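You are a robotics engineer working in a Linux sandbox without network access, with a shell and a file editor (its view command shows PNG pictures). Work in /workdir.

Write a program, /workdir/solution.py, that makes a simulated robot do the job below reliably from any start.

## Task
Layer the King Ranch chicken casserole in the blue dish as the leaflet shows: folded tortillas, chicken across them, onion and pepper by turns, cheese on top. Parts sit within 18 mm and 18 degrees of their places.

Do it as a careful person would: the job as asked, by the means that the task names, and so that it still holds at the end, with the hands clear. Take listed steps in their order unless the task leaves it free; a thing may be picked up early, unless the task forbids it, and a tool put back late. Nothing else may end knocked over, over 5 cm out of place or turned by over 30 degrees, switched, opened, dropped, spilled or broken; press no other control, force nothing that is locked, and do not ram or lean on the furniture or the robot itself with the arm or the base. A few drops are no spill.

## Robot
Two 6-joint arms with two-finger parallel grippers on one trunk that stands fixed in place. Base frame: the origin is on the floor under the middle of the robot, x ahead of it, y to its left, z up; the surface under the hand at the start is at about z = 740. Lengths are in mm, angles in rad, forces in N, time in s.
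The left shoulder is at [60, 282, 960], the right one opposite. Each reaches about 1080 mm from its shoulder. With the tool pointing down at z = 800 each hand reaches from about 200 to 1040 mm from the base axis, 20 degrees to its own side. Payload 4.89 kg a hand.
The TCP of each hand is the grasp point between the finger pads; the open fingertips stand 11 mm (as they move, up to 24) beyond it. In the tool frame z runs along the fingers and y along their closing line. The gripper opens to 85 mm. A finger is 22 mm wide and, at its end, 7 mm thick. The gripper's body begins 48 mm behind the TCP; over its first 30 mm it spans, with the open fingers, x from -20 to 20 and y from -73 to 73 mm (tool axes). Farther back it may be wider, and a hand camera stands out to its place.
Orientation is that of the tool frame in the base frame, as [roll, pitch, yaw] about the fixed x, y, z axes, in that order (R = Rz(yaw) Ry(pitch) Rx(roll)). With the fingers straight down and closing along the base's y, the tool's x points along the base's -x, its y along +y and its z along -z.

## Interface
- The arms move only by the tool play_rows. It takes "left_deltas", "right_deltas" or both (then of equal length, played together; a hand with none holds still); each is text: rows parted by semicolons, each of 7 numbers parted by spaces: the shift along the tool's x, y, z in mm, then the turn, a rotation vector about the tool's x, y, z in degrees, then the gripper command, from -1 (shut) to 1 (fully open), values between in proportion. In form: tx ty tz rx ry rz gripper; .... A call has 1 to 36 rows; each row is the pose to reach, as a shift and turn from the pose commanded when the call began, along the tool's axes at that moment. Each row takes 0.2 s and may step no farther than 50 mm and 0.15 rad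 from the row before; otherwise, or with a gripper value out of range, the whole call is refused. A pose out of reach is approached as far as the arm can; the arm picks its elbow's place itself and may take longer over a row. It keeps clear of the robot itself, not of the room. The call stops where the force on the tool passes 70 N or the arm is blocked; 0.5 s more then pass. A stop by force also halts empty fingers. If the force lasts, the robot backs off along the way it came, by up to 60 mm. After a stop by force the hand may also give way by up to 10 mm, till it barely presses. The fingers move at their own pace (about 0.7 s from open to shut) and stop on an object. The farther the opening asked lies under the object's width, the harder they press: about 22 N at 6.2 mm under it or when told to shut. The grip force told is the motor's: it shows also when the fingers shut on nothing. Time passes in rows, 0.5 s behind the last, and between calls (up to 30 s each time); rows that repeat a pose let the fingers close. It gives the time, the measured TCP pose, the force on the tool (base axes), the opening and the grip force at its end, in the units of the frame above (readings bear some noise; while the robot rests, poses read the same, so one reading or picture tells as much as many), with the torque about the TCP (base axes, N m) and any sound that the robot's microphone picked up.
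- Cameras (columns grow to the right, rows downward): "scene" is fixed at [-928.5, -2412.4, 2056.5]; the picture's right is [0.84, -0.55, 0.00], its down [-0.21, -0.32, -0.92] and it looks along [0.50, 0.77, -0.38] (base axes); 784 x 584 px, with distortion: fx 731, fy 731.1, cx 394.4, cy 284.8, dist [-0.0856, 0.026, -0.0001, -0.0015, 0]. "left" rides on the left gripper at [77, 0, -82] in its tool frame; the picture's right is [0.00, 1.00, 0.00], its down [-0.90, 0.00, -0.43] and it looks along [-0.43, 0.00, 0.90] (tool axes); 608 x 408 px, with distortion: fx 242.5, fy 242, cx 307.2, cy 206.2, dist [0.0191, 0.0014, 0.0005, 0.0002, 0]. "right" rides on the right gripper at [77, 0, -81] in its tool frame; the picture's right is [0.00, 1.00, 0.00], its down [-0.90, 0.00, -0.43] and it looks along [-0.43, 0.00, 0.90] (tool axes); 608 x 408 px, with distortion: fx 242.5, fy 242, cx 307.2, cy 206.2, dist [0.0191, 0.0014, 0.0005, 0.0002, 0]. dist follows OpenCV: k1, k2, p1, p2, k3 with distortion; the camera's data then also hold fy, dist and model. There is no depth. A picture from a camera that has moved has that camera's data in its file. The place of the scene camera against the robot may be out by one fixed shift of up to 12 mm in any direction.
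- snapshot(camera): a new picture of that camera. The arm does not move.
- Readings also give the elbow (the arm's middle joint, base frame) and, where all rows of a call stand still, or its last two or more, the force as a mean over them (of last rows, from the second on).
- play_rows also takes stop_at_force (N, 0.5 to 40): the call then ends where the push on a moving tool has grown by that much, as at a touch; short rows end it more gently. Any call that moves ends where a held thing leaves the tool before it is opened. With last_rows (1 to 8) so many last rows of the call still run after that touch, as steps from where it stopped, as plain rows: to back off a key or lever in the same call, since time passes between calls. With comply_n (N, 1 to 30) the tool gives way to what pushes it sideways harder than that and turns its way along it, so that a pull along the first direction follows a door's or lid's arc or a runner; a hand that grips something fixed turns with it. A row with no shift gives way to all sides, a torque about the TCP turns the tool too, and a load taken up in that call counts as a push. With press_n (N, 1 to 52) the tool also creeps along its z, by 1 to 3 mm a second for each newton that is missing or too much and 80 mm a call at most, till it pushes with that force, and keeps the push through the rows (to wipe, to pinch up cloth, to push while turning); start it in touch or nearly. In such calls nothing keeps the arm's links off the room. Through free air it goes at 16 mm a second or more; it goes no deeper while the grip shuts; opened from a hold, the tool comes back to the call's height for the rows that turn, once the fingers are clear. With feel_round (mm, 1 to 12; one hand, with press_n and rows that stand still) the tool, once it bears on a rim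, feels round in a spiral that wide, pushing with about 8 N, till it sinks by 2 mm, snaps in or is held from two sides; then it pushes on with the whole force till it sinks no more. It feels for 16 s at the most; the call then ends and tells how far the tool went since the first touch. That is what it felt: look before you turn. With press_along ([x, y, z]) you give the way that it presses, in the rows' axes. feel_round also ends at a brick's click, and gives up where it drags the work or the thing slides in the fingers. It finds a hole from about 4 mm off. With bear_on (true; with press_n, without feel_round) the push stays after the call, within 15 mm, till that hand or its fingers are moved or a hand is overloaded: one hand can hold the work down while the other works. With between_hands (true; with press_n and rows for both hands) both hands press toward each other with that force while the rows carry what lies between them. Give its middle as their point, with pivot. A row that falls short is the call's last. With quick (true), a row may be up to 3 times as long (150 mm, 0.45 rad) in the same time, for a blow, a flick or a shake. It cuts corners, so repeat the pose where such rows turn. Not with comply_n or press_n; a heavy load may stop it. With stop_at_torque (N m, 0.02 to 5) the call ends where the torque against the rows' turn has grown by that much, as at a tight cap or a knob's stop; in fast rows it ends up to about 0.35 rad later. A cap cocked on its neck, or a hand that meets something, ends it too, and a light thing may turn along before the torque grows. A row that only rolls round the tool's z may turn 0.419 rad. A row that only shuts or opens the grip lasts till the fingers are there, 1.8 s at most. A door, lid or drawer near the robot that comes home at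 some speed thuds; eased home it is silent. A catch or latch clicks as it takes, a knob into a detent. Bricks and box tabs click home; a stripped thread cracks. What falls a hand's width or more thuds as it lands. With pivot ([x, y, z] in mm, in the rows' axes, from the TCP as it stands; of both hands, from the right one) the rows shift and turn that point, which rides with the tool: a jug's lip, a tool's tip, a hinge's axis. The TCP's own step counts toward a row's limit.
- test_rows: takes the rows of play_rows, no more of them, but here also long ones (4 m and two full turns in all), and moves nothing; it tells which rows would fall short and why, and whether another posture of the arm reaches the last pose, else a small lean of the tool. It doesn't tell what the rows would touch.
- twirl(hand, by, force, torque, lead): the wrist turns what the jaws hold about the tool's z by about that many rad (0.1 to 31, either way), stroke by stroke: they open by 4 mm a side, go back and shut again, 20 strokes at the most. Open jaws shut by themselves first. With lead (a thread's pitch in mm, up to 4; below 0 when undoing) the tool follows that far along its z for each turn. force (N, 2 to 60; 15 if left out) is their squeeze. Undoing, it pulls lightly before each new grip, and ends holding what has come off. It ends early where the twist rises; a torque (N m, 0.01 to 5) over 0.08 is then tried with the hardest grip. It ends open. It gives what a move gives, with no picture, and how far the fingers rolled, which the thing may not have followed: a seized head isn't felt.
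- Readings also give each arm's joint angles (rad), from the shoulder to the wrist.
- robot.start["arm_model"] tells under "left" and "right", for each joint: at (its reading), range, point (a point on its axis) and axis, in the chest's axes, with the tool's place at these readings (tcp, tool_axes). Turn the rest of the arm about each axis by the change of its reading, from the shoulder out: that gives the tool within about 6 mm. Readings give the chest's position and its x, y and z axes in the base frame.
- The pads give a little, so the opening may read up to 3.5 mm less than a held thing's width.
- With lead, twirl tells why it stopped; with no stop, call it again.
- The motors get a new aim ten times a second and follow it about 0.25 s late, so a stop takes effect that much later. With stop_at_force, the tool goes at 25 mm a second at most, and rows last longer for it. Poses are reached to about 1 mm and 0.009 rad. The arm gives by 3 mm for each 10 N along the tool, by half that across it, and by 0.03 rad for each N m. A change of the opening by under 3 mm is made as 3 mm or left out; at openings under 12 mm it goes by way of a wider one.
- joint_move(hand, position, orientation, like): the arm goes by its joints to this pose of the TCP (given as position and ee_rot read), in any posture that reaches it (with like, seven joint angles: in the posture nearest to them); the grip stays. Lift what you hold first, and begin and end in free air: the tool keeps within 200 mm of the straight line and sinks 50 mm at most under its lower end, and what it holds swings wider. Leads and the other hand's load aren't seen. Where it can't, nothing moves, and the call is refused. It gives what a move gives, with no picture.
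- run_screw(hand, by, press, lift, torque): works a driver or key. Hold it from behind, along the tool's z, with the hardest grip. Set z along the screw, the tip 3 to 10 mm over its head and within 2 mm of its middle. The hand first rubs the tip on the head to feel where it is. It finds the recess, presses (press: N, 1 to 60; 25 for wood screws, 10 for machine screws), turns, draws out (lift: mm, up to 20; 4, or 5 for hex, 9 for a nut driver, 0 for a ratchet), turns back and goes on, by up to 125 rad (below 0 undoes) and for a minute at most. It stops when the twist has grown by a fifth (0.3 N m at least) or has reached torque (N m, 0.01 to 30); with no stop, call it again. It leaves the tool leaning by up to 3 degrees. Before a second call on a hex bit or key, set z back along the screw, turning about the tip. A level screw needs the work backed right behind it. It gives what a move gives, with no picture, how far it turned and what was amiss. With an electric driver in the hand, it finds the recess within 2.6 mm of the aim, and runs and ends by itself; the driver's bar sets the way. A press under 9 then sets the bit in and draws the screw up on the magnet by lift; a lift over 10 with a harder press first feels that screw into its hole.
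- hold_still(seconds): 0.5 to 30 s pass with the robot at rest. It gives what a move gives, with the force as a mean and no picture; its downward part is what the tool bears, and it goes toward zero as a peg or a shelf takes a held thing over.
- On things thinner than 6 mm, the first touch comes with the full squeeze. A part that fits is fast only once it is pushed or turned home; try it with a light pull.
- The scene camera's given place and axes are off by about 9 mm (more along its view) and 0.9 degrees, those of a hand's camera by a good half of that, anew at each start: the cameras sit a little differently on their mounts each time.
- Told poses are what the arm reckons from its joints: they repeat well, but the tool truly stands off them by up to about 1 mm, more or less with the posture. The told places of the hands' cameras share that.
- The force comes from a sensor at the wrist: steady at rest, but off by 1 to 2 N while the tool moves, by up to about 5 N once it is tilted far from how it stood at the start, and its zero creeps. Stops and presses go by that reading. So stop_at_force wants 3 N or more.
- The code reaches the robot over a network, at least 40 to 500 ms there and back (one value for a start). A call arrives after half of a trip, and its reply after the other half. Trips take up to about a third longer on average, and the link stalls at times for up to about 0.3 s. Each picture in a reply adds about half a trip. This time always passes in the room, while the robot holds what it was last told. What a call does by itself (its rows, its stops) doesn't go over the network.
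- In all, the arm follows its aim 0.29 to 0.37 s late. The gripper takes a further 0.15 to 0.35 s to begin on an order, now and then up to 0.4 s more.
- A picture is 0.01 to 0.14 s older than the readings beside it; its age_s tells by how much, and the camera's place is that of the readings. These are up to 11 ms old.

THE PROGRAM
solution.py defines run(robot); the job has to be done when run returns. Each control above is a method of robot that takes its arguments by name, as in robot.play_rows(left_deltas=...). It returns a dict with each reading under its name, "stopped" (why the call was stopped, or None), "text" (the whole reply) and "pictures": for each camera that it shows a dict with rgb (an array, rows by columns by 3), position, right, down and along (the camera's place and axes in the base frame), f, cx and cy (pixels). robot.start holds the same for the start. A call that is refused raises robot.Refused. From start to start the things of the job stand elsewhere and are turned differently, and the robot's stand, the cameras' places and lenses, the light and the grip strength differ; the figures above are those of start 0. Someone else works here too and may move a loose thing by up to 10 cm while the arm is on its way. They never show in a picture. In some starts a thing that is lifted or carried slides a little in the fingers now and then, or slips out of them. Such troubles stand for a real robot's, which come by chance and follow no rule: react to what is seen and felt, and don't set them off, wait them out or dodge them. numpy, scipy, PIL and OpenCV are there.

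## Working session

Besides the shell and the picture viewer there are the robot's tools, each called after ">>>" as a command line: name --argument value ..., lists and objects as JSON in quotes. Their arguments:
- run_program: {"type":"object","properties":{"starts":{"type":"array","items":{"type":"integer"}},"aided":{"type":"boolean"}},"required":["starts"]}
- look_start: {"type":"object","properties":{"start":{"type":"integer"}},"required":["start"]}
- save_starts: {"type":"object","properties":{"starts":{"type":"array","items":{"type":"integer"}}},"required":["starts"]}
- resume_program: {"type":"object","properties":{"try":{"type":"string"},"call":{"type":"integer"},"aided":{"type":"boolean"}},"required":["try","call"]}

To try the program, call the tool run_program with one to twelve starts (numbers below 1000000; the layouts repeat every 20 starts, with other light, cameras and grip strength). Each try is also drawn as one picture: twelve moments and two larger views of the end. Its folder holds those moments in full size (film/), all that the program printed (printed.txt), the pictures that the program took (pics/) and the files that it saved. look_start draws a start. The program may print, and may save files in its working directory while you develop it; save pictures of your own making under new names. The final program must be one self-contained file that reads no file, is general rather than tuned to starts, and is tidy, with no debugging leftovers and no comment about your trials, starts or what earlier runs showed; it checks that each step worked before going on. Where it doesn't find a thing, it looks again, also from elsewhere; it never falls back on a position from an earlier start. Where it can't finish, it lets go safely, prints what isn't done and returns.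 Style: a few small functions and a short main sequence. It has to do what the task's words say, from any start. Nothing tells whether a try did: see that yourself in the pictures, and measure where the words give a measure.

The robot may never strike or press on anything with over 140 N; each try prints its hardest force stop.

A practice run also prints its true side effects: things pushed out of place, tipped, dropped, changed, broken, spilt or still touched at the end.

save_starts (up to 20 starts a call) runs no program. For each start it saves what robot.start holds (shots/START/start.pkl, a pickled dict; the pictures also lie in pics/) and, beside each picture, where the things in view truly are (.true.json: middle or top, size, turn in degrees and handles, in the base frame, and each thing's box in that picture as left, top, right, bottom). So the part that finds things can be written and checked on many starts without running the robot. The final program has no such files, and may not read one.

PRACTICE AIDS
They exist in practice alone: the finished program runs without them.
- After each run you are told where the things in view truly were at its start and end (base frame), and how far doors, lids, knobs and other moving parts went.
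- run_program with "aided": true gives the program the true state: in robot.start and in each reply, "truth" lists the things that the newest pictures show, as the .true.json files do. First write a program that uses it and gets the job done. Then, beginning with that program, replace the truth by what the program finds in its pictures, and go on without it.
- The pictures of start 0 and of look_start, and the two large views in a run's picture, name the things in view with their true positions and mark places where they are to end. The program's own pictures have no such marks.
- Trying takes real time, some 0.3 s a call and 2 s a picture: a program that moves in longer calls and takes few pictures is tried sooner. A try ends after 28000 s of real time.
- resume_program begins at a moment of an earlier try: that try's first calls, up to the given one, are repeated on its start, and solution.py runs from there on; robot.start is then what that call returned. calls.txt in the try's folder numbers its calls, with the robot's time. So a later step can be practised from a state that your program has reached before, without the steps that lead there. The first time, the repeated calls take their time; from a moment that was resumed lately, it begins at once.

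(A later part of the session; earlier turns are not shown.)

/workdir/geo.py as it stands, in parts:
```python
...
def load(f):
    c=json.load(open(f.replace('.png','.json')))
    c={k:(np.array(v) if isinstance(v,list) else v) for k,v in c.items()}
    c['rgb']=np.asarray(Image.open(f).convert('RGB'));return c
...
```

View /workdir/pics/t.png

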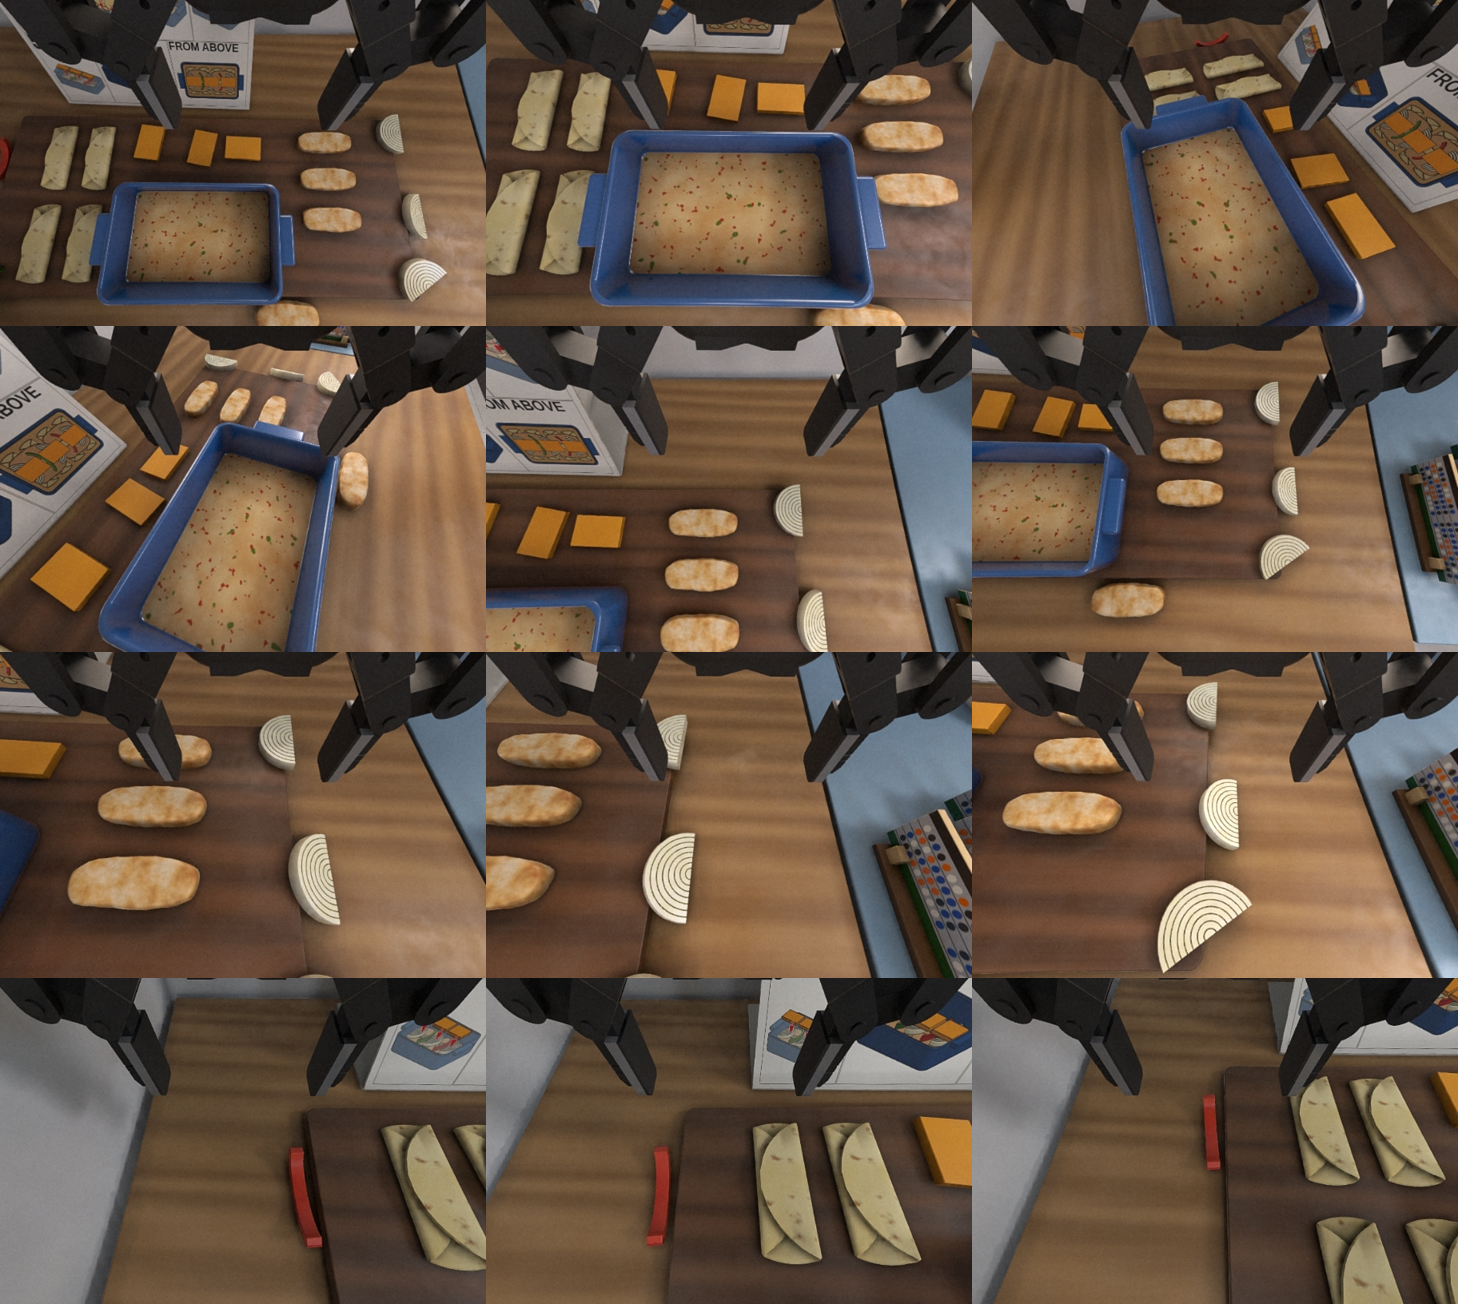

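```bash
mkdir -p /workdir/dev && cd /workdir && cat > dev/p1_geom.py <<'E'
"""Layer the King Ranch chicken casserole in the blue dish, as the leaflet shows."""
from functools import lru_cache
from itertools import product

import cv2
import numpy as np
from scipy.ndimage import map_coordinates
from scipy.spatial.transform import Rotation

TABLE = 740.0
DOWN = np.diag([-1.0, 1.0, -1.0, 1.0])


# ---------------------------------------------------------------- geometry

def pose(at=(0, 0, 0), yaw=0.0, pitch=0.0, roll=0.0):
    """A 4 x 4 pose from a position and turns in degrees about z, y and x."""
    matrix = np.eye(4)
    matrix[:3, :3] = Rotation.from_euler("ZYX", [yaw, pitch, roll], degrees=True).as_matrix()
    matrix[:3, 3] = at
    return matrix


def twist(step):
    """A 4 x 4 pose from a shift (mm) and a rotation vector (degrees)."""
    matrix = pose(step[:3])
    matrix[:3, :3] = Rotation.from_rotvec(step[3:], degrees=True).as_matrix()
    return matrix


def untwist(matrix):
    return np.r_[matrix[:3, 3], Rotation.from_matrix(matrix[:3, :3]).as_rotvec(degrees=True)]


def carry(matrix, points):
    return points @ matrix[:3, :3].T + matrix[:3, 3]


def wrap(degrees):
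    return (degrees + 180) % 360 - 180


def heading(vector):
    return np.degrees(np.arctan2(vector[1], vector[0]))


def unit(vectors):
    return vectors / np.maximum(np.linalg.norm(vectors, axis=-1, keepdims=True), 1e-9)


def tilt(matrix):
    return np.degrees(np.arccos(min(1.0, abs(matrix[2, 2]))))


def arc(radius, first, last, centre=(0, 0), count=24):
    angles = np.radians(np.linspace(first, last, count))
    return np.c_[np.cos(angles), np.sin(angles)] * radius + centre


def rounded(length, width, radius=0.5):
    x, y = length / 2 - radius, width / 2 - radius
    corners = ((x, y), (-x, y), (-x, -y), (x, -y))
    return np.vstack([arc(radius, 90 * i, 90 * i + 90, c, 6) for i, c in enumerate(corners)])


def resample(corners, step):
    """Evenly spaced points round a closed polygon."""
    ring = np.vstack([corners, corners[:1]])
    run = np.r_[0, np.cumsum(np.linalg.norm(np.diff(ring, axis=0), axis=1))]
    at = np.linspace(0, run[-1], int(run[-1] / step), endpoint=False)
    return np.c_[np.interp(at, run, ring[:, 0]), np.interp(at, run, ring[:, 1])]


def outward(outline):
    """The normals of an anticlockwise outline."""
    along = unit(np.roll(outline, -1, 0) - np.roll(outline, 1, 0))
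    return np.c_[along[:, 1], -along[:, 0]]
E
cat > dev/tour.py <<'E'
import pickle
def posture(s,T):
    centre=carry(T,np.array([0,0,-242.]))-[60,420*s,960]
    az=np.arctan2(centre[1],centre[0])+s*np.arcsin(133.5/np.hypot(*centre[:2]))
    n=np.array([-np.sin(az),np.cos(az),0]);ax=unit(np.cross(T[:3,2],n))
    p4=centre-100*ax+s*133.5*n
    return np.linalg.norm(p4),(p4-s*6.5*n)[1]+420*s
LOG=[]
class Arm:
    def __init__(s,robot,side):
        s.robot=robot;s.side=side;s.s=1 if side=='left' else -1;s.g=85;s.read(robot.start)
    def read(s,o):
        s.o=o;s.T=pose(o[s.side+'_position'],*np.degrees(o[s.side+'_ee_rot'][::-1]))
    def go(s,T):
        d=untwist(np.linalg.inv(s.T)@T);n=int(max(np.linalg.norm(d[:3])/48,np.linalg.norm(d[3:])/8))+1
        rows=';'.join(' '.join('%.3f'%v for v in [*(d*i/n),1]) for i in list(range(1,n+1))+[n])
        o=s.robot.play_rows(**{s.side+'_deltas':rows});s.read(o)
        if o['stopped'] or np.linalg.norm(s.T[:3,3]-T[:3,3])>4: print(s.side,o['stopped'],T[:3,3],s.T[:3,3],posture(s.s,T))
    def snap(s,tag):
        o=s.robot.snapshot(camera=s.side)
        LOG.append(dict(tag=tag,side=s.side,pic=o['pictures'][s.side],T=s.T,w=s.o[s.side+'_gripper_width'],truth=o['truth']))
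        return o
    def view(s,t,yaw,off,tag,wall):
        for pitch in (0,10,20,30):
            T=pose(t,yaw,-pitch)@DOWN@pose(-np.array(off)-[77,0,-82])
            r,wy=posture(s.s,T)
            if r<805 and wy<wall-75: s.go(T);return s.snap(tag)
        print('no view',tag)
def run(robot):
    L=Arm(robot,'left');R=Arm(robot,'right')
    T=robot.start['truth']
    t=[x['centre'] for x in T if x['name']=='chicken piece' and x['yaw']==-90 and x['centre'][1]%50==14]
    y=t[0][1]+256
    t=[x['centre'] for x in T if x['name']=='folded tortilla' and x['yaw']==-90 and x['centre'][0]%5==0]
    x=[c[0]+15 if (c[0]+15)%50==30 else c[0]-155 for c in t][0]
    D=np.array([x,y,762.]);print(D);LOG.append(dict(tag='dish',D=D));wall=y+630
    L.go(pose([430,330,1050])@DOWN)
    for A in (R,L):
        s=A.s
        if s<0: A.view([630,40,762],0,[-85,0,400],'over',wall)
        A.view(D,0,[-45,0,270],'cal',wall);A.view(D,80,[-45,0,330],'cal',wall);A.view(D,-80,[-45,0,330],'cal',wall)
        seen={}
        for dx,dy in ((190,0),(190,300),(-20,300)):
            o=A.view(D+[dx,s*dy,0],0,[-70,0,330],'survey',wall)
            for th in (o or {}).get('truth',[]): seen[tuple(th['centre'])]=th
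        mine=[th for th in seen.values() if th['size'][2]<20 and 'leaf' not in th['name'] and (th['centre'][1]-y)*s>0]
        mine.sort(key=lambda th:-(th['tilt']+(20 if th['centre'][2]<755 else 0)+(th['yaw']!=-90)+np.random.rand()))
        kinds=set()
        for i,th in enumerate(mine):
            if th['tilt']==0 and th['centre'][2]>755 and th['name'] in kinds: continue
            kinds.add(th['name'])
            for d in ((-35,60,195),(-35,-60,195),(-105,0,195)):
                A.view(th['centre'],0,d,('close',th['name'],th['centre']),wall)
        A.go(pose([430,s*330,1050])@DOWN)
    pickle.dump(LOG,open('log.pkl','wb'))
E
cat dev/p1_geom.py dev/tour.py > solution.py
```

```text
(no output)
```

>>> run_program --starts '[4,9,13,14,16,11,5,2,7,10,18,12]' --aided true

```text
start 4: the program ran to its end; ended at 89 s after 69 calls; force stops 0; side effects: none; picture: runs/009_start4/film.png
truly, at the start (base frame, mm): folded tortilla middle [675.0, 310.0, 761.0], turned 92.0 degrees; folded tortilla middle [665.0, 375.0, 761.0], turned -90.0 degrees; folded tortilla middle [835.0, 295.0, 761.0], turned -90.0 degrees; folded tortilla middle [835.0, 375.0, 761.0], turned -90.0 degrees; chicken piece middle [585.0, -153.0, 763.0], turned 158.0 degrees; chicken piece middle [710.0, -186.0, 763.0], turned -90.0 degrees; chicken piece middle [790.0, -186.0, 763.0], turned -90.0 degrees; chicken piece middle [883.0, -176.0, 763.0], turned -109.0 degrees; half onion slice middle [560.0, -342.0, 759.0], turned -68.0 degrees; half onion slice middle [806.0, -334.0, 761.0], turned 162.0 degrees; half onion slice middle [926.0, -292.0, 761.0], turned -71.0 degrees; green pepper strip middle [649.0, 474.0, 761.0], turned -58.0 degrees; red pepper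 strip middle [842.0, 496.0, 747.0], turned -106.0 degrees; cheese slice middle [865.0, 205.0, 759.0], turned -127.0 degrees; cheese slice middle [837.0, 63.0, 759.0], turned -126.0 degrees; cheese slice middle [845.0, -55.0, 759.0], turned -10.0 degrees
truly, at the end (base frame, mm): folded tortilla middle [675.0, 310.0, 761.0], turned 92.0 degrees; folded tortilla middle [665.0, 375.0, 761.0], turned -90.0 degrees; folded tortilla middle [835.0, 295.0, 761.0], turned -90.0 degrees; folded tortilla middle [835.0, 375.0, 761.0], turned -90.0 degrees; chicken piece middle [585.0, -153.0, 763.0], turned 158.0 degrees; chicken piece middle [710.0, -186.0, 763.0], turned -90.0 degrees; chicken piece middle [790.0, -186.0, 763.0], turned -90.0 degrees; chicken piece middle [883.0, -176.0, 763.0], turned -109.0 degrees; half onion slice middle [560.0, -342.0, 759.0], turned -68.0 degrees; half onion slice middle [806.0, -334.0, 761.0], turned 162.0 degrees; half onion slice middle [926.0, -292.0, 761.0], turned -71.0 degrees; green pepper strip middle [649.0, 474.0, 761.0], turned -58.0 degrees; red pepper strip middle [842.0, 496.0, 747.0], turned -106.0 degrees; cheese slice middle [865.0, 205.0, 759.0], turned -127.0 degrees; cheese slice middle [837.0, 63.0, 759.0], turned -126.0 degrees; cheese slice middle [845.0, -55.0, 759.0], turned -10.0 degrees
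[680.  70. 762.]
no view ('close', 'red pepper strip', [842.0, 496.0, 747.0])

start 9: the program ran to its end; ended at 99 s after 67 calls; force stops 0; side effects: none; picture: runs/009_start9/film.png
truly, at the start (base frame, mm): folded tortilla middle [615.0, 195.0, 761.0], turned -90.0 degrees; folded tortilla middle [615.0, 275.0, 761.0], turned -90.0 degrees; folded tortilla middle [818.0, 186.0, 761.0], turned -92.0 degrees; folded tortilla middle [897.0, 321.0, 755.0], turned 0.0 degrees; chicken piece middle [563.0, -257.0, 763.0], turned 160.0 degrees; chicken piece middle [660.0, -286.0, 763.0], turned -90.0 degrees; chicken piece middle [740.0, -286.0, 763.0], turned -90.0 degrees; chicken piece middle [858.0, -279.0, 763.0], turned 111.0 degrees; half onion slice middle [595.0, -447.0, 759.0], turned 29.0 degrees; half onion slice middle [700.0, -426.0, 761.0], turned -21.0 degrees; half onion slice middle [892.0, -431.0, 756.0], turned -18.0 degrees; green pepper strip middle [551.0, 404.0, 752.0], turned -159.0 degrees; red pepper strip middle [778.0, 392.0, 758.0], turned -167.0 degrees; cheese slice middle [771.0, -32.0, 759.0], turned -85.0 degrees; cheese slice middle [769.0, -153.0, 759.0], turned -87.0 degrees; cheese slice middle [835.0, -138.0, 759.0], turned -90.0 degrees
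truly, at the end (base frame, mm): folded tortilla middle [615.0, 195.0, 761.0], turned -90.0 degrees; folded tortilla middle [615.0, 275.0, 761.0], turned -90.0 degrees; folded tortilla middle [818.0, 186.0, 761.0], turned -92.0 degrees; folded tortilla middle [897.0, 321.0, 755.0], turned 0.0 degrees; chicken piece middle [563.0, -257.0, 763.0], turned 160.0 degrees; chicken piece middle [660.0, -286.0, 763.0], turned -90.0 degrees; chicken piece middle [740.0, -286.0, 763.0], turned -90.0 degrees; chicken piece middle [858.0, -279.0, 763.0], turned 111.0 degrees; half onion slice middle [595.0, -447.0, 759.0], turned 29.0 degrees; half onion slice middle [700.0, -426.0, 761.0], turned -21.0 degrees; half onion slice middle [892.0, -431.0, 756.0], turned -18.0 degrees; green pepper strip middle [551.0, 404.0, 752.0], turned -159.0 degrees; red pepper strip middle [778.0, 392.0, 758.0], turned -167.0 degrees; cheese slice middle [769.0, -153.0, 759.0], turned -87.0 degrees; cheese slice middle [835.0, -138.0, 759.0], turned -90.0 degrees
[630. -30. 762.]
no view ('close', 'green pepper strip', [551.0, 404.0, 752.0])
no view ('close', 'red pepper strip', [778.0, 392.0, 758.0])

start 13: the program ran to its end; ended at 109 s after 75 calls; force stops 0; side effects: none; picture: runs/009_start13/film.png
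truly, at the start (base frame, mm): folded tortilla middle [615.0, 245.0, 761.0], turned -90.0 degrees; folded tortilla middle [615.0, 325.0, 761.0], turned -90.0 degrees; folded tortilla middle [785.0, 245.0, 761.0], turned -90.0 degrees; folded tortilla middle [896.0, 371.0, 755.0], turned 0.0 degrees; chicken piece middle [533.0, -207.0, 763.0], turned -13.0 degrees; chicken piece middle [660.0, -236.0, 763.0], turned -90.0 degrees; chicken piece middle [740.0, -236.0, 763.0], turned -90.0 degrees; chicken piece middle [856.0, -237.0, 763.0], turned 176.0 degrees; half onion slice middle [543.0, -398.0, 758.0], turned -121.0 degrees; half onion slice middle [689.0, -399.0, 758.0], turned -157.0 degrees; half onion slice middle [840.0, -327.0, 761.0], turned -40.0 degrees; green pepper strip middle [640.0, 452.0, 752.0], turned 169.0 degrees; red pepper strip middle [745.0, 405.0, 761.0], turned -104.0 degrees; cheese slice middle [804.0, 159.0, 759.0], turned 137.0 degrees; cheese slice middle [792.0, 33.0, 759.0], turned -84.0 degrees; cheese slice middle [823.0, -151.0, 759.0], turned 79.0 degrees
truly, at the end (base frame, mm): folded tortilla middle [615.0, 245.0, 761.0], turned -90.0 degrees; folded tortilla middle [615.0, 325.0, 761.0], turned -90.0 degrees; folded tortilla middle [785.0, 245.0, 761.0], turned -90.0 degrees; folded tortilla middle [896.0, 371.0, 755.0], turned 0.0 degrees; chicken piece middle [533.0, -207.0, 763.0], turned -13.0 degrees; chicken piece middle [660.0, -236.0, 763.0], turned -90.0 degrees; chicken piece middle [740.0, -236.0, 763.0], turned -90.0 degrees; chicken piece middle [856.0, -237.0, 763.0], turned 176.0 degrees; half onion slice middle [543.0, -398.0, 758.0], turned -121.0 degrees; half onion slice middle [689.0, -399.0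, 758.0], turned -157.0 degrees; half onion slice middle [840.0, -327.0, 761.0], turned -40.0 degrees; green pepper strip middle [640.0, 452.0, 752.0], turned 169.0 degrees; red pepper strip middle [745.0, 405.0, 761.0], turned -104.0 degrees; cheese slice middle [804.0, 159.0, 759.0], turned 137.0 degrees; cheese slice middle [792.0, 33.0, 759.0], turned -84.0 degrees; cheese slice middle [823.0, -151.0, 759.0], turned 79.0 degrees
[630.  20. 762.]
no view ('close', 'green pepper strip', [640.0, 452.0, 752.0])

start 14: the program ran to its end; ended at 93 s after 71 calls; force stops 0; side effects: none; picture: runs/009_start14/film.png
truly, at the start (base frame, mm): folded tortilla middle [565.0, 295.0, 761.0], turned -90.0 degrees; folded tortilla middle [520.0, 463.0, 761.0], turned -115.0 degrees; folded tortilla middle [735.0, 295.0, 761.0], turned -90.0 degrees; folded tortilla middle [735.0, 375.0, 761.0], turned -90.0 degrees; chicken piece middle [438.0, -274.0, 749.0], turned -89.0 degrees; chicken piece middle [610.0, -186.0, 763.0], turned -90.0 degrees; chicken piece middle [690.0, -186.0, 763.0], turned -90.0 degrees; chicken piece middle [770.0, -186.0, 763.0], turned -90.0 degrees; half onion slice middle [432.0, -156.0, 753.0], turned 140.0 degrees; half onion slice middle [665.0, -331.0, 761.0], turned -153.0 degrees; half onion slice middle [796.0, -316.0, 761.0], turned 59.0 degrees; green pepper strip middle [458.0, 290.0, 747.0], turned 179.0 degrees; red pepper strip middle [697.0, 489.0, 758.0], turned -131.0 degrees; cheese slice middle [803.0, 198.0, 759.0], turned 131.0 degrees; cheese slice middle [785.0, 70.0, 759.0], turned -90.0 degrees; cheese slice middle [763.0, -67.0, 759.0], turned -168.0 degrees
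truly, at the end (base frame, mm): folded tortilla middle [565.0, 295.0, 761.0], turned -90.0 degrees; folded tortilla middle [520.0, 463.0, 761.0], turned -115.0 degrees; folded tortilla middle [735.0, 295.0, 761.0], turned -90.0 degrees; folded tortilla middle [735.0, 375.0, 761.0], turned -90.0 degrees; chicken piece middle [438.0, -274.0, 749.0], turned -89.0 degrees; chicken piece middle [610.0, -186.0, 763.0], turned -90.0 degrees; chicken piece middle [690.0, -186.0, 763.0], turned -90.0 degrees; chicken piece middle [770.0, -186.0, 763.0], turned -90.0 degrees; half onion slice middle [432.0, -156.0, 753.0], turned 140.0 degrees; half onion slice middle [665.0, -331.0, 761.0], turned -153.0 degrees; half onion slice middle [796.0, -316.0, 761.0], turned 59.0 degrees; green pepper strip middle [458.0, 290.0, 747.0], turned 179.0 degrees; red pepper strip middle [697.0, 489.0, 758.0], turned -131.0 degrees; cheese slice middle [803.0, 198.0, 759.0], turned 131.0 degrees; cheese slice middle [785.0, 70.0, 759.0], turned -90.0 degrees; cheese slice middle [763.0, -67.0, 759.0], turned -168.0 degrees
[580.  70. 762.]

start 16: the program ran to its end; ended at 87 s after 71 calls; force stops 0; side effects: none; picture: runs/009_start16/film.png
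truly, at the start (base frame, mm): folded tortilla middle [577.0, 249.0, 761.0], turned -90.0 degrees; folded tortilla middle [565.0, 325.0, 761.0], turned -90.0 degrees; folded tortilla middle [735.0, 245.0, 761.0], turned -90.0 degrees; folded tortilla middle [780.0, 412.0, 761.0], turned 41.0 degrees; chicken piece middle [455.0, -362.0, 760.0], turned 1.0 degrees; chicken piece middle [610.0, -236.0, 763.0], turned -90.0 degrees; chicken piece middle [690.0, -236.0, 763.0], turned -90.0 degrees; chicken piece middle [770.0, -236.0, 763.0], turned -90.0 degrees; half onion slice middle [448.0, -214.0, 756.0], turned 21.0 degrees; half onion slice middle [610.0, -387.0, 761.0], turned -140.0 degrees; half onion slice middle [771.0, -378.0, 761.0], turned -62.0 degrees; green pepper strip middle [565.0, 395.0, 761.0], turned -90.0 degrees; red pepper strip middle [673.0, 412.0, 761.0], turned -4.0 degrees; cheese slice middle [785.0, 128.0, 759.0], turned -90.0 degrees; cheese slice middle [727.0, 24.0, 759.0], turned 4.0 degrees; cheese slice middle [755.0, -82.0, 759.0], turned -79.0 degrees
truly, at the end (base frame, mm): folded tortilla middle [577.0, 249.0, 761.0], turned -90.0 degrees; folded tortilla middle [565.0, 325.0, 761.0], turned -90.0 degrees; folded tortilla middle [735.0, 245.0, 761.0], turned -90.0 degrees; folded tortilla middle [780.0, 412.0, 761.0], turned 41.0 degrees; chicken piece middle [455.0, -362.0, 760.0], turned 1.0 degrees; chicken piece middle [610.0, -236.0, 763.0], turned -90.0 degrees; chicken piece middle [690.0, -236.0, 763.0], turned -90.0 degrees; chicken piece middle [770.0, -236.0, 763.0], turned -90.0 degrees; half onion slice middle [448.0, -214.0, 756.0], turned 21.0 degrees; half onion slice middle [610.0, -387.0, 761.0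], turned -140.0 degrees; half onion slice middle [771.0, -378.0, 761.0], turned -62.0 degrees; green pepper strip middle [565.0, 395.0, 761.0], turned -90.0 degrees; red pepper strip middle [673.0, 412.0, 761.0], turned -4.0 degrees; cheese slice middle [785.0, 128.0, 759.0], turned -90.0 degrees; cheese slice middle [727.0, 24.0, 759.0], turned 4.0 degrees; cheese slice middle [755.0, -82.0, 759.0], turned -79.0 degrees
[580.  20. 762.]

start 11: the program ran to its end; ended at 96 s after 69 calls; force stops 0; side effects: none; picture: runs/009_start11/film.png
truly, at the start (base frame, mm): folded tortilla middle [565.0, 245.0, 761.0], turned -90.0 degrees; folded tortilla middle [519.0, 408.0, 761.0], turned -11.0 degrees; folded tortilla middle [735.0, 245.0, 761.0], turned -90.0 degrees; folded tortilla middle [735.0, 325.0, 761.0], turned -90.0 degrees; chicken piece middle [435.0, -73.0, 749.0], turned 84.0 degrees; chicken piece middle [610.0, -236.0, 763.0], turned -90.0 degrees; chicken piece middle [690.0, -236.0, 763.0], turned -90.0 degrees; chicken piece middle [770.0, -236.0, 763.0], turned -90.0 degrees; half onion slice middle [439.0, -251.0, 754.0], turned 113.0 degrees; half onion slice middle [646.0, -382.0, 761.0], turned -29.0 degrees; half onion slice middle [730.0, -363.0, 761.0], turned 3.0 degrees; green pepper strip middle [436.0, 178.0, 747.0], turned 176.0 degrees; red pepper strip middle [775.0, 440.0, 759.0], turned -175.0 degrees; cheese slice middle [743.0, 156.0, 759.0], turned -118.0 degrees; cheese slice middle [761.0, 46.0, 759.0], turned -108.0 degrees; cheese slice middle [775.0, -106.0, 759.0], turned 90.0 degrees
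truly, at the end (base frame, mm): folded tortilla middle [565.0, 245.0, 761.0], turned -90.0 degrees; folded tortilla middle [519.0, 408.0, 761.0], turned -11.0 degrees; folded tortilla middle [735.0, 245.0, 761.0], turned -90.0 degrees; folded tortilla middle [735.0, 325.0, 761.0], turned -90.0 degrees; chicken piece middle [435.0, -73.0, 749.0], turned 84.0 degrees; chicken piece middle [610.0, -236.0, 763.0], turned -90.0 degrees; chicken piece middle [690.0, -236.0, 763.0], turned -90.0 degrees; chicken piece middle [770.0, -236.0, 763.0], turned -90.0 degrees; half onion slice middle [439.0, -251.0, 754.0], turned 113.0 degrees; half onion slice middle [646.0, -382.0, 761.0], turned -29.0 degrees; half onion slice middle [730.0, -363.0, 761.0], turned 3.0 degrees; green pepper strip middle [436.0, 178.0, 747.0], turned 176.0 degrees; red pepper strip middle [775.0, 440.0, 759.0], turned -175.0 degrees; cheese slice middle [743.0, 156.0, 759.0], turned -118.0 degrees; cheese slice middle [761.0, 46.0, 759.0], turned -108.0 degrees; cheese slice middle [775.0, -106.0, 759.0], turned 90.0 degrees
[580.  20. 762.]
no view ('close', 'red pepper strip', [775.0, 440.0, 759.0])

start 5: the program ran to its end; ended at 102 s after 77 calls; force stops 0; side effects: none; picture: runs/009_start5/film.png
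truly, at the start (base frame, mm): folded tortilla middle [565.0, 245.0, 761.0], turned -90.0 degrees; folded tortilla middle [565.0, 325.0, 761.0], turned -90.0 degrees; folded tortilla middle [735.0, 245.0, 761.0], turned -90.0 degrees; folded tortilla middle [840.0, 366.0, 757.0], turned -179.0 degrees; chicken piece middle [530.0, -236.0, 763.0], turned -90.0 degrees; chicken piece middle [607.0, -261.0, 763.0], turned -94.0 degrees; chicken piece middle [690.0, -236.0, 763.0], turned -90.0 degrees; chicken piece middle [770.0, -236.0, 763.0], turned -90.0 degrees; half onion slice middle [450.0, -204.0, 754.0], turned 5.0 degrees; half onion slice middle [654.0, -408.0, 756.0], turned -144.0 degrees; half onion slice middle [791.0, -359.0, 761.0], turned 141.0 degrees; green pepper strip middle [509.0, 414.0, 761.0], turned 169.0 degrees; red pepper strip middle [753.0, 340.0, 761.0], turned -40.0 degrees; cheese slice middle [781.0, 150.0, 759.0], turned -4.0 degrees; cheese slice middle [714.0, 33.0, 759.0], turned 96.0 degrees; cheese slice middle [790.0, -47.0, 759.0], turned -73.0 degrees
truly, at the end (base frame, mm): folded tortilla middle [565.0, 245.0, 761.0], turned -90.0 degrees; folded tortilla middle [565.0, 325.0, 761.0], turned -90.0 degrees; folded tortilla middle [735.0, 245.0, 761.0], turned -90.0 degrees; folded tortilla middle [840.0, 366.0, 757.0], turned -179.0 degrees; chicken piece middle [530.0, -236.0, 763.0], turned -90.0 degrees; chicken piece middle [607.0, -261.0, 763.0], turned -94.0 degrees; chicken piece middle [690.0, -236.0, 763.0], turned -90.0 degrees; chicken piece middle [770.0, -236.0, 763.0], turned -90.0 degrees; half onion slice middle [450.0, -204.0, 754.0], turned 5.0 degrees; half onion slice middle [654.0, -408.0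, 756.0], turned -144.0 degrees; half onion slice middle [791.0, -359.0, 761.0], turned 141.0 degrees; green pepper strip middle [509.0, 414.0, 761.0], turned 169.0 degrees; red pepper strip middle [753.0, 340.0, 761.0], turned -40.0 degrees; cheese slice middle [781.0, 150.0, 759.0], turned -4.0 degrees; cheese slice middle [714.0, 33.0, 759.0], turned 96.0 degrees; cheese slice middle [790.0, -47.0, 759.0], turned -73.0 degrees
[580.  20. 762.]

start 2: the program ran to its end; ended at 104 s after 71 calls; force stops 0; side effects: none; picture: runs/009_start2/film.png
truly, at the start (base frame, mm): folded tortilla middle [565.0, 245.0, 761.0], turned -90.0 degrees; folded tortilla middle [565.0, 325.0, 761.0], turned -90.0 degrees; folded tortilla middle [735.0, 245.0, 761.0], turned -90.0 degrees; folded tortilla middle [774.0, 399.0, 761.0], turned -177.0 degrees; chicken piece middle [493.0, -265.0, 763.0], turned -10.0 degrees; chicken piece middle [610.0, -236.0, 763.0], turned -90.0 degrees; chicken piece middle [690.0, -236.0, 763.0], turned -90.0 degrees; chicken piece middle [770.0, -236.0, 763.0], turned -90.0 degrees; half onion slice middle [462.0, -397.0, 756.0], turned -137.0 degrees; half onion slice middle [635.0, -375.0, 761.0], turned 69.0 degrees; half onion slice middle [826.0, -385.0, 761.0], turned -72.0 degrees; green pepper strip middle [531.0, 387.0, 761.0], turned 107.0 degrees; red pepper strip middle [650.0, 406.0, 761.0], turned -128.0 degrees; cheese slice middle [787.0, 141.0, 759.0], turned 83.0 degrees; cheese slice middle [806.0, 34.0, 759.0], turned -114.0 degrees; cheese slice middle [745.0, -111.0, 759.0], turned 126.0 degrees
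truly, at the end (base frame, mm): folded tortilla middle [565.0, 245.0, 761.0], turned -90.0 degrees; folded tortilla middle [565.0, 325.0, 761.0], turned -90.0 degrees; folded tortilla middle [735.0, 245.0, 761.0], turned -90.0 degrees; folded tortilla middle [774.0, 399.0, 761.0], turned -177.0 degrees; chicken piece middle [493.0, -265.0, 763.0], turned -10.0 degrees; chicken piece middle [610.0, -236.0, 763.0], turned -90.0 degrees; chicken piece middle [690.0, -236.0, 763.0], turned -90.0 degrees; chicken piece middle [770.0, -236.0, 763.0], turned -90.0 degrees; half onion slice middle [462.0, -397.0, 756.0], turned -137.0 degrees; half onion slice middle [635.0, -375.0, 761.0], turned 69.0 degrees; half onion slice middle [826.0, -385.0, 761.0], turned -72.0 degrees; green pepper strip middle [531.0, 387.0, 761.0], turned 107.0 degrees; red pepper strip middle [650.0, 406.0, 761.0], turned -128.0 degrees; cheese slice middle [787.0, 141.0, 759.0], turned 83.0 degrees; cheese slice middle [806.0, 34.0, 759.0], turned -114.0 degrees; cheese slice middle [745.0, -111.0, 759.0], turned 126.0 degrees
[580.  20. 762.]

start 7: the program ran to its end; ended at 81 s after 71 calls; force stops 0; side effects: none; picture: runs/009_start7/film.png
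truly, at the start (base frame, mm): folded tortilla middle [494.0, 192.0, 757.0], turned 104.0 degrees; folded tortilla middle [615.0, 275.0, 761.0], turned -90.0 degrees; folded tortilla middle [785.0, 195.0, 761.0], turned -90.0 degrees; folded tortilla middle [785.0, 275.0, 761.0], turned -90.0 degrees; chicken piece middle [580.0, -286.0, 763.0], turned -90.0 degrees; chicken piece middle [660.0, -286.0, 763.0], turned -90.0 degrees; chicken piece middle [729.0, -270.0, 763.0], turned 91.0 degrees; chicken piece middle [854.0, -303.0, 763.0], turned 149.0 degrees; half onion slice middle [589.0, -456.0, 755.0], turned -67.0 degrees; half onion slice middle [700.0, -398.0, 761.0], turned -90.0 degrees; half onion slice middle [834.0, -395.0, 761.0], turned 83.0 degrees; green pepper strip middle [562.0, 342.0, 761.0], turned -68.0 degrees; red pepper strip middle [689.0, 356.0, 761.0], turned 125.0 degrees; cheese slice middle [813.0, 71.0, 759.0], turned -123.0 degrees; cheese slice middle [785.0, -24.0, 759.0], turned -159.0 degrees; cheese slice middle [836.0, -184.0, 759.0], turned 131.0 degrees
truly, at the end (base frame, mm): folded tortilla middle [494.0, 192.0, 757.0], turned 104.0 degrees; folded tortilla middle [615.0, 275.0, 761.0], turned -90.0 degrees; folded tortilla middle [785.0, 195.0, 761.0], turned -90.0 degrees; folded tortilla middle [785.0, 275.0, 761.0], turned -90.0 degrees; chicken piece middle [580.0, -286.0, 763.0], turned -90.0 degrees; chicken piece middle [660.0, -286.0, 763.0], turned -90.0 degrees; chicken piece middle [729.0, -270.0, 763.0], turned 91.0 degrees; chicken piece middle [854.0, -303.0, 763.0], turned 149.0 degrees; half onion slice middle [589.0, -456.0, 755.0], turned -67.0 degrees; half onion slice middle [700.0, -398.0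, 761.0], turned -90.0 degrees; half onion slice middle [834.0, -395.0, 761.0], turned 83.0 degrees; green pepper strip middle [562.0, 342.0, 761.0], turned -68.0 degrees; red pepper strip middle [689.0, 356.0, 761.0], turned 125.0 degrees; cheese slice middle [813.0, 71.0, 759.0], turned -123.0 degrees; cheese slice middle [785.0, -24.0, 759.0], turned -159.0 degrees; cheese slice middle [836.0, -184.0, 759.0], turned 131.0 degrees
[630. -30. 762.]

start 10: the program ran to its end; ended at 109 s after 83 calls; force stops 0; side effects: none; picture: runs/009_start10/film.png
truly, at the start (base frame, mm): folded tortilla middle [565.0, 245.0, 761.0], turned -90.0 degrees; folded tortilla middle [565.0, 325.0, 761.0], turned -90.0 degrees; folded tortilla middle [735.0, 245.0, 761.0], turned -90.0 degrees; folded tortilla middle [819.0, 395.0, 761.0], turned 36.0 degrees; chicken piece middle [530.0, -236.0, 763.0], turned -90.0 degrees; chicken piece middle [610.0, -236.0, 763.0], turned -90.0 degrees; chicken piece middle [708.0, -238.0, 763.0], turned -92.0 degrees; chicken piece middle [827.0, -241.0, 763.0], turned 1.0 degrees; half onion slice middle [563.0, -390.0, 761.0], turned 20.0 degrees; half onion slice middle [659.0, -402.0, 757.0], turned -22.0 degrees; half onion slice middle [816.0, -405.0, 757.0], turned -10.0 degrees; green pepper strip middle [535.0, 405.0, 761.0], turned 44.0 degrees; red pepper strip middle [674.0, 409.0, 761.0], turned -142.0 degrees; cheese slice middle [727.0, 121.0, 759.0], turned 0.0 degrees; cheese slice middle [785.0, 20.0, 759.0], turned -90.0 degrees; cheese slice middle [803.0, -177.0, 759.0], turned 6.0 degrees
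truly, at the end (base frame, mm): folded tortilla middle [565.0, 325.0, 761.0], turned -90.0 degrees; folded tortilla middle [735.0, 245.0, 761.0], turned -90.0 degrees; folded tortilla middle [819.0, 395.0, 761.0], turned 36.0 degrees; chicken piece middle [530.0, -236.0, 763.0], turned -90.0 degrees; chicken piece middle [610.0, -236.0, 763.0], turned -90.0 degrees; chicken piece middle [708.0, -238.0, 763.0], turned -92.0 degrees; chicken piece middle [827.0, -241.0, 763.0], turned 1.0 degrees; half onion slice middle [563.0, -390.0, 761.0], turned 20.0 degrees; half onion slice middle [659.0, -402.0, 757.0], turned -22.0 degrees; half onion slice middle [816.0, -405.0, 757.0], turned -10.0 degrees; green pepper strip middle [535.0, 405.0, 761.0], turned 44.0 degrees; red pepper strip middle [674.0, 409.0, 761.0], turned -142.0 degrees; cheese slice middle [727.0, 121.0, 759.0], turned 0.0 degrees; cheese slice middle [785.0, 20.0, 759.0], turned -90.0 degrees; cheese slice middle [803.0, -177.0, 759.0], turned 6.0 degrees; blue casserole dish middle [580.0, 20.0, 790.0], turned -90.0 degrees
[580.  20. 762.]

start 18: the program ran to its end; ended at 112 s after 83 calls; force stops 0; side effects: none; picture: runs/009_start18/film.png
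truly, at the start (base frame, mm): folded tortilla middle [615.0, 295.0, 761.0], turned -90.0 degrees; folded tortilla middle [615.0, 375.0, 761.0], turned -90.0 degrees; folded tortilla middle [785.0, 295.0, 761.0], turned -90.0 degrees; folded tortilla middle [849.0, 464.0, 761.0], turned -128.0 degrees; chicken piece middle [580.0, -186.0, 763.0], turned -90.0 degrees; chicken piece middle [660.0, -186.0, 763.0], turned -90.0 degrees; chicken piece middle [740.0, -186.0, 763.0], turned -90.0 degrees; chicken piece middle [892.0, -208.0, 761.0], turned -166.0 degrees; half onion slice middle [502.0, -338.0, 756.0], turned -120.0 degrees; half onion slice middle [696.0, -352.0, 757.0], turned -49.0 degrees; half onion slice middle [810.0, -343.0, 760.0], turned -174.0 degrees; green pepper strip middle [566.0, 439.0, 761.0], turned -75.0 degrees; red pepper strip middle [663.0, 475.0, 761.0], turned 25.0 degrees; cheese slice middle [785.0, 184.0, 759.0], turned 90.0 degrees; cheese slice middle [795.0, 84.0, 759.0], turned 38.0 degrees; cheese slice middle [861.0, -55.0, 759.0], turned 105.0 degrees
truly, at the end (base frame, mm): folded tortilla middle [615.0, 295.0, 761.0], turned -90.0 degrees; folded tortilla middle [615.0, 375.0, 761.0], turned -90.0 degrees; folded tortilla middle [785.0, 295.0, 761.0], turned -90.0 degrees; folded tortilla middle [849.0, 464.0, 761.0], turned -128.0 degrees; chicken piece middle [580.0, -186.0, 763.0], turned -90.0 degrees; chicken piece middle [660.0, -186.0, 763.0], turned -90.0 degrees; chicken piece middle [740.0, -186.0, 763.0], turned -90.0 degrees; chicken piece middle [892.0, -208.0, 761.0], turned -166.0 degrees; half onion slice middle [502.0, -338.0, 756.0], turned -120.0 degrees; half onion slice middle [696.0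, -352.0, 757.0], turned -49.0 degrees; half onion slice middle [810.0, -343.0, 760.0], turned -174.0 degrees; green pepper strip middle [566.0, 439.0, 761.0], turned -75.0 degrees; red pepper strip middle [663.0, 475.0, 761.0], turned 25.0 degrees; cheese slice middle [785.0, 184.0, 759.0], turned 90.0 degrees; cheese slice middle [795.0, 84.0, 759.0], turned 38.0 degrees; cheese slice middle [861.0, -55.0, 759.0], turned 105.0 degrees
[630.  70. 762.]

start 12: the program ran to its end; ended at 109 s after 75 calls; force stops 0; side effects: none; picture: runs/009_start12/film.png
truly, at the start (base frame, mm): folded tortilla middle [615.0, 195.0, 761.0], turned -90.0 degrees; folded tortilla middle [615.0, 275.0, 761.0], turned -90.0 degrees; folded tortilla middle [785.0, 195.0, 761.0], turned -90.0 degrees; folded tortilla middle [865.0, 341.0, 761.0], turned 15.0 degrees; chicken piece middle [541.0, -292.0, 763.0], turned -150.0 degrees; chicken piece middle [660.0, -286.0, 763.0], turned -90.0 degrees; chicken piece middle [740.0, -286.0, 763.0], turned -90.0 degrees; chicken piece middle [842.0, -287.0, 763.0], turned -46.0 degrees; half onion slice middle [565.0, -433.0, 761.0], turned 156.0 degrees; half onion slice middle [739.0, -454.0, 757.0], turned -11.0 degrees; half onion slice middle [834.0, -449.0, 759.0], turned 47.0 degrees; green pepper strip middle [590.0, 374.0, 761.0], turned -67.0 degrees; red pepper strip middle [727.0, 392.0, 757.0], turned -117.0 degrees; cheese slice middle [835.0, 78.0, 759.0], turned -90.0 degrees; cheese slice middle [843.0, -5.0, 759.0], turned -10.0 degrees; cheese slice middle [859.0, -95.0, 759.0], turned -8.0 degrees
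truly, at the end (base frame, mm): folded tortilla middle [615.0, 195.0, 761.0], turned -90.0 degrees; folded tortilla middle [615.0, 275.0, 761.0], turned -90.0 degrees; folded tortilla middle [785.0, 195.0, 761.0], turned -90.0 degrees; folded tortilla middle [865.0, 341.0, 761.0], turned 15.0 degrees; chicken piece middle [541.0, -292.0, 763.0], turned -150.0 degrees; chicken piece middle [660.0, -286.0, 763.0], turned -90.0 degrees; chicken piece middle [740.0, -286.0, 763.0], turned -90.0 degrees; chicken piece middle [842.0, -287.0, 763.0], turned -46.0 degrees; half onion slice middle [565.0, -433.0, 761.0], turned 156.0 degrees; half onion slice middle [739.0, -454.0, 757.0], turned -11.0 degrees; half onion slice middle [834.0, -449.0, 759.0], turned 47.0 degrees; green pepper strip middle [590.0, 374.0, 761.0], turned -67.0 degrees; red pepper strip middle [727.0, 392.0, 757.0], turned -117.0 degrees; cheese slice middle [835.0, 78.0, 759.0], turned -90.0 degrees; cheese slice middle [843.0, -5.0, 759.0], turned -10.0 degrees; cheese slice middle [859.0, -95.0, 759.0], turned -8.0 degrees
[630. -30. 762.]
no view ('close', 'red pepper strip', [727.0, 392.0, 757.0])
```

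```bash
cd /workdir; cat > dev/data.py <<'E'
import pickle,glob,numpy as np
from PIL import Image
def tours():
    for f in sorted(glob.glob('/workdir/runs/009_start*/log.pkl'))+sorted(glob.glob('/workdir/runs/008_start*/log.pkl')):
        L=pickle.load(open(f,'rb'));yield int(f.split('start')[1].split('/')[0]),L[0]['D'],L[1:]
def sheet(ims,cols,path,size=None):
    if size: ims=[np.asarray(Image.fromarray(np.ascontiguousarray(i)).resize(size,Image.LANCZOS)) for i in ims]
    ims=list(ims)
    while len(ims)%cols: ims.append(ims[0]*0)
    Image.fromarray(np.vstack([np.hstack(ims[i:i+cols]) for i in range(0,len(ims),cols)])).save(path)
E
cd dev; python3 - <<'E'
from data import *
ims=[]
for s,D,L in tours():
    sv=[l for l in L if l['tag']=='survey']
    ims+= [sv[-1]['pic']['rgb'][::-1,::-1],sv[2]['pic']['rgb'][::-1,::-1]]
sheet(ims[:24],4,'../pics/t.png',(380,255))
E
```

```text
(no output)
```

View /workdir/pics/t.png

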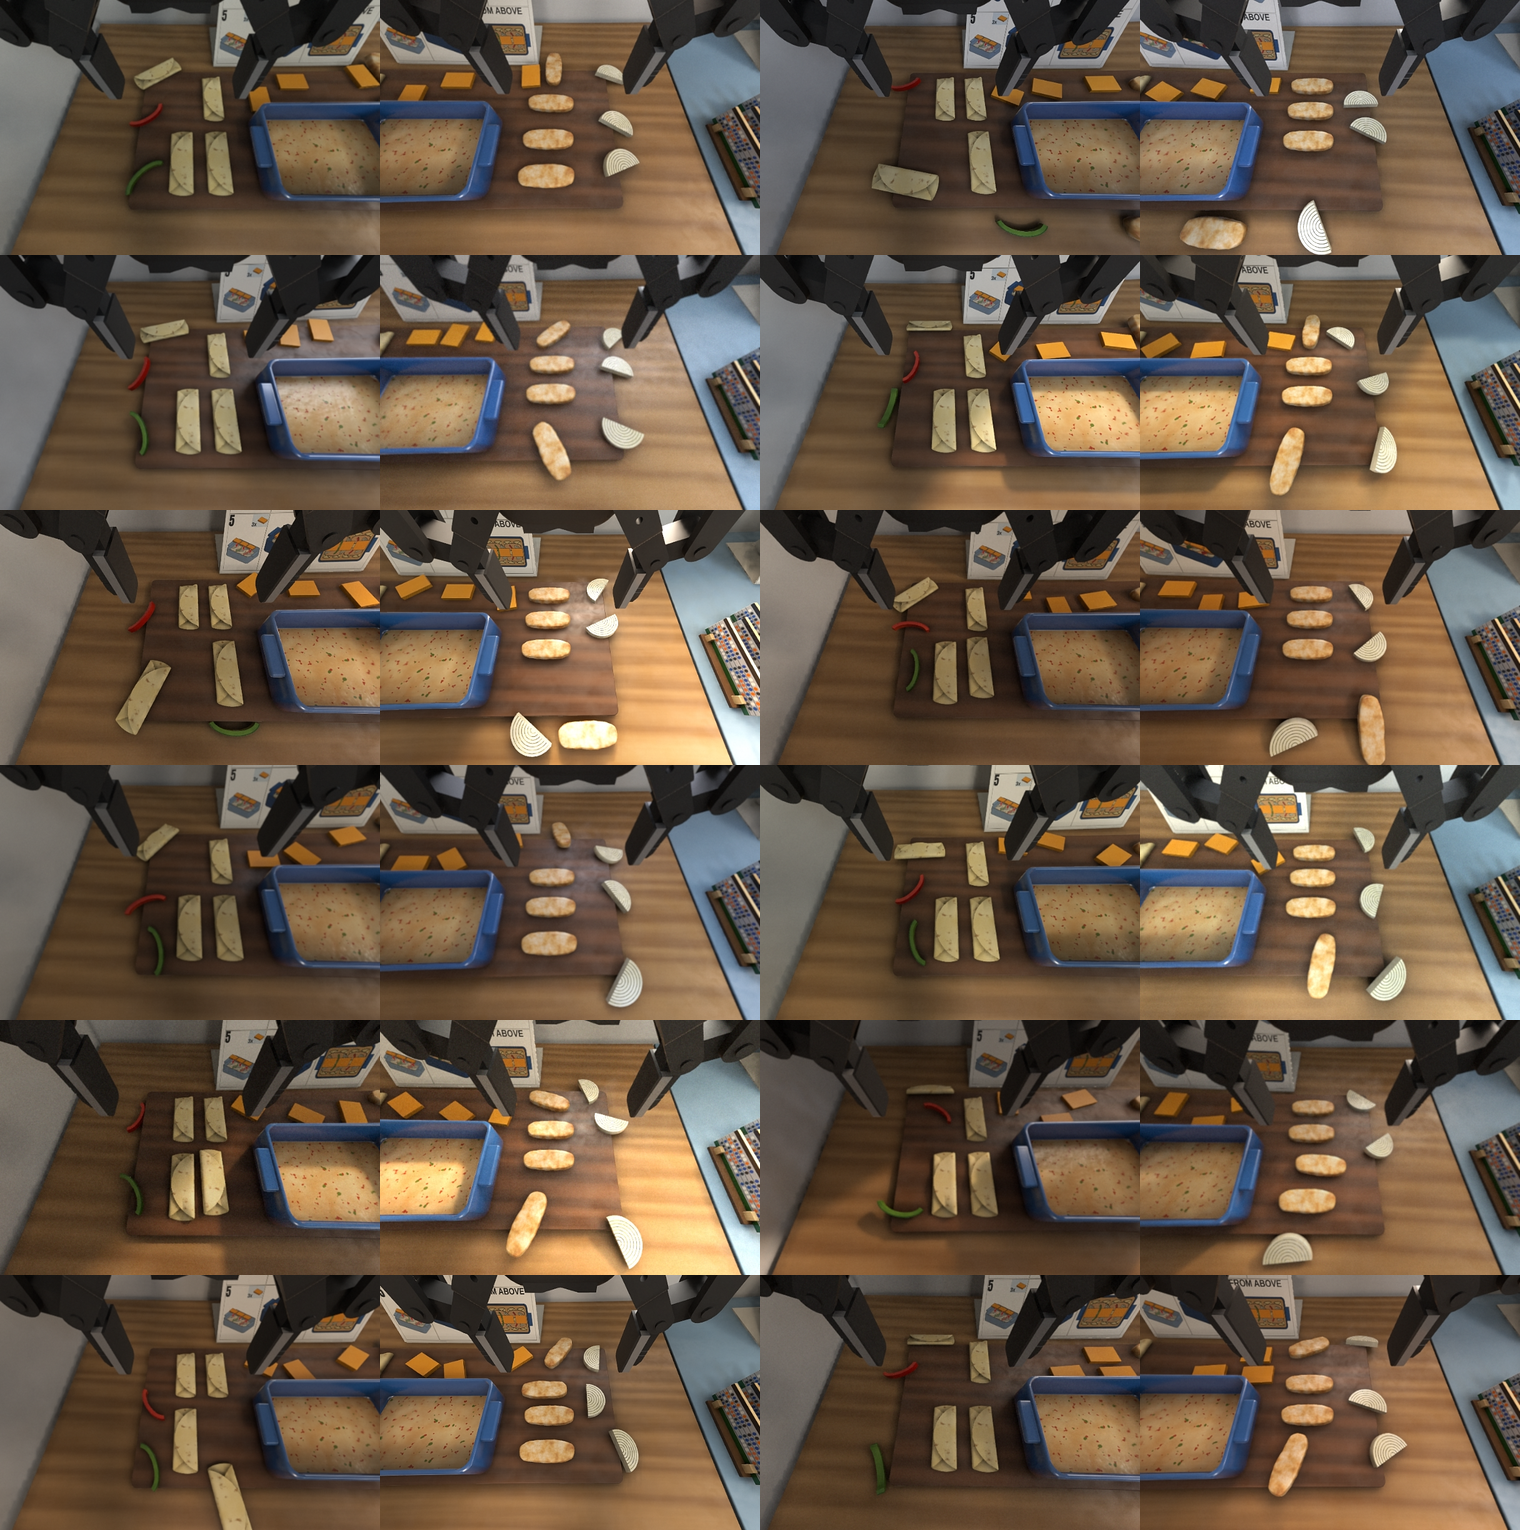

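```bash
cd /workdir/dev; python3 - <<'E'
from data import *
import cv2
T={s:(D,L) for s,D,L in tours()}
ims=[]
def pick(s,name,k=0):
    return [l for l in T[s][1] if l['tag'][0]=='close' and name in l['tag'][1]][k]
for l in (pick(14,'chicken',2),pick(4,'onion',0),pick(12,'cheese',5),pick(9,'tortilla',2),pick(16,'chicken',1),pick(5,'green',1)):
    rgb=l['pic']['rgb'][::-1,::-1][60:]
    g=np.log(cv2.GaussianBlur(rgb.astype(np.float32),(0,0),1)+8)
    u=g[...,1]-g[...,0];v=g[...,2]-g[...,1]
    f=lambda a,lo,hi:cv2.applyColorMap(np.clip((a-lo)/(hi-lo)*255,0,255).astype(np.uint8),cv2.COLORMAP_TURBO)[...,::-1]
    ims+=[rgb,f(u,-.6,.2),f(v,-1.2,.1),f(g[...,1],3,5.6)]
sheet(ims,4,'../pics/t.png',(400,229))
E
```

```text
(no output)
```

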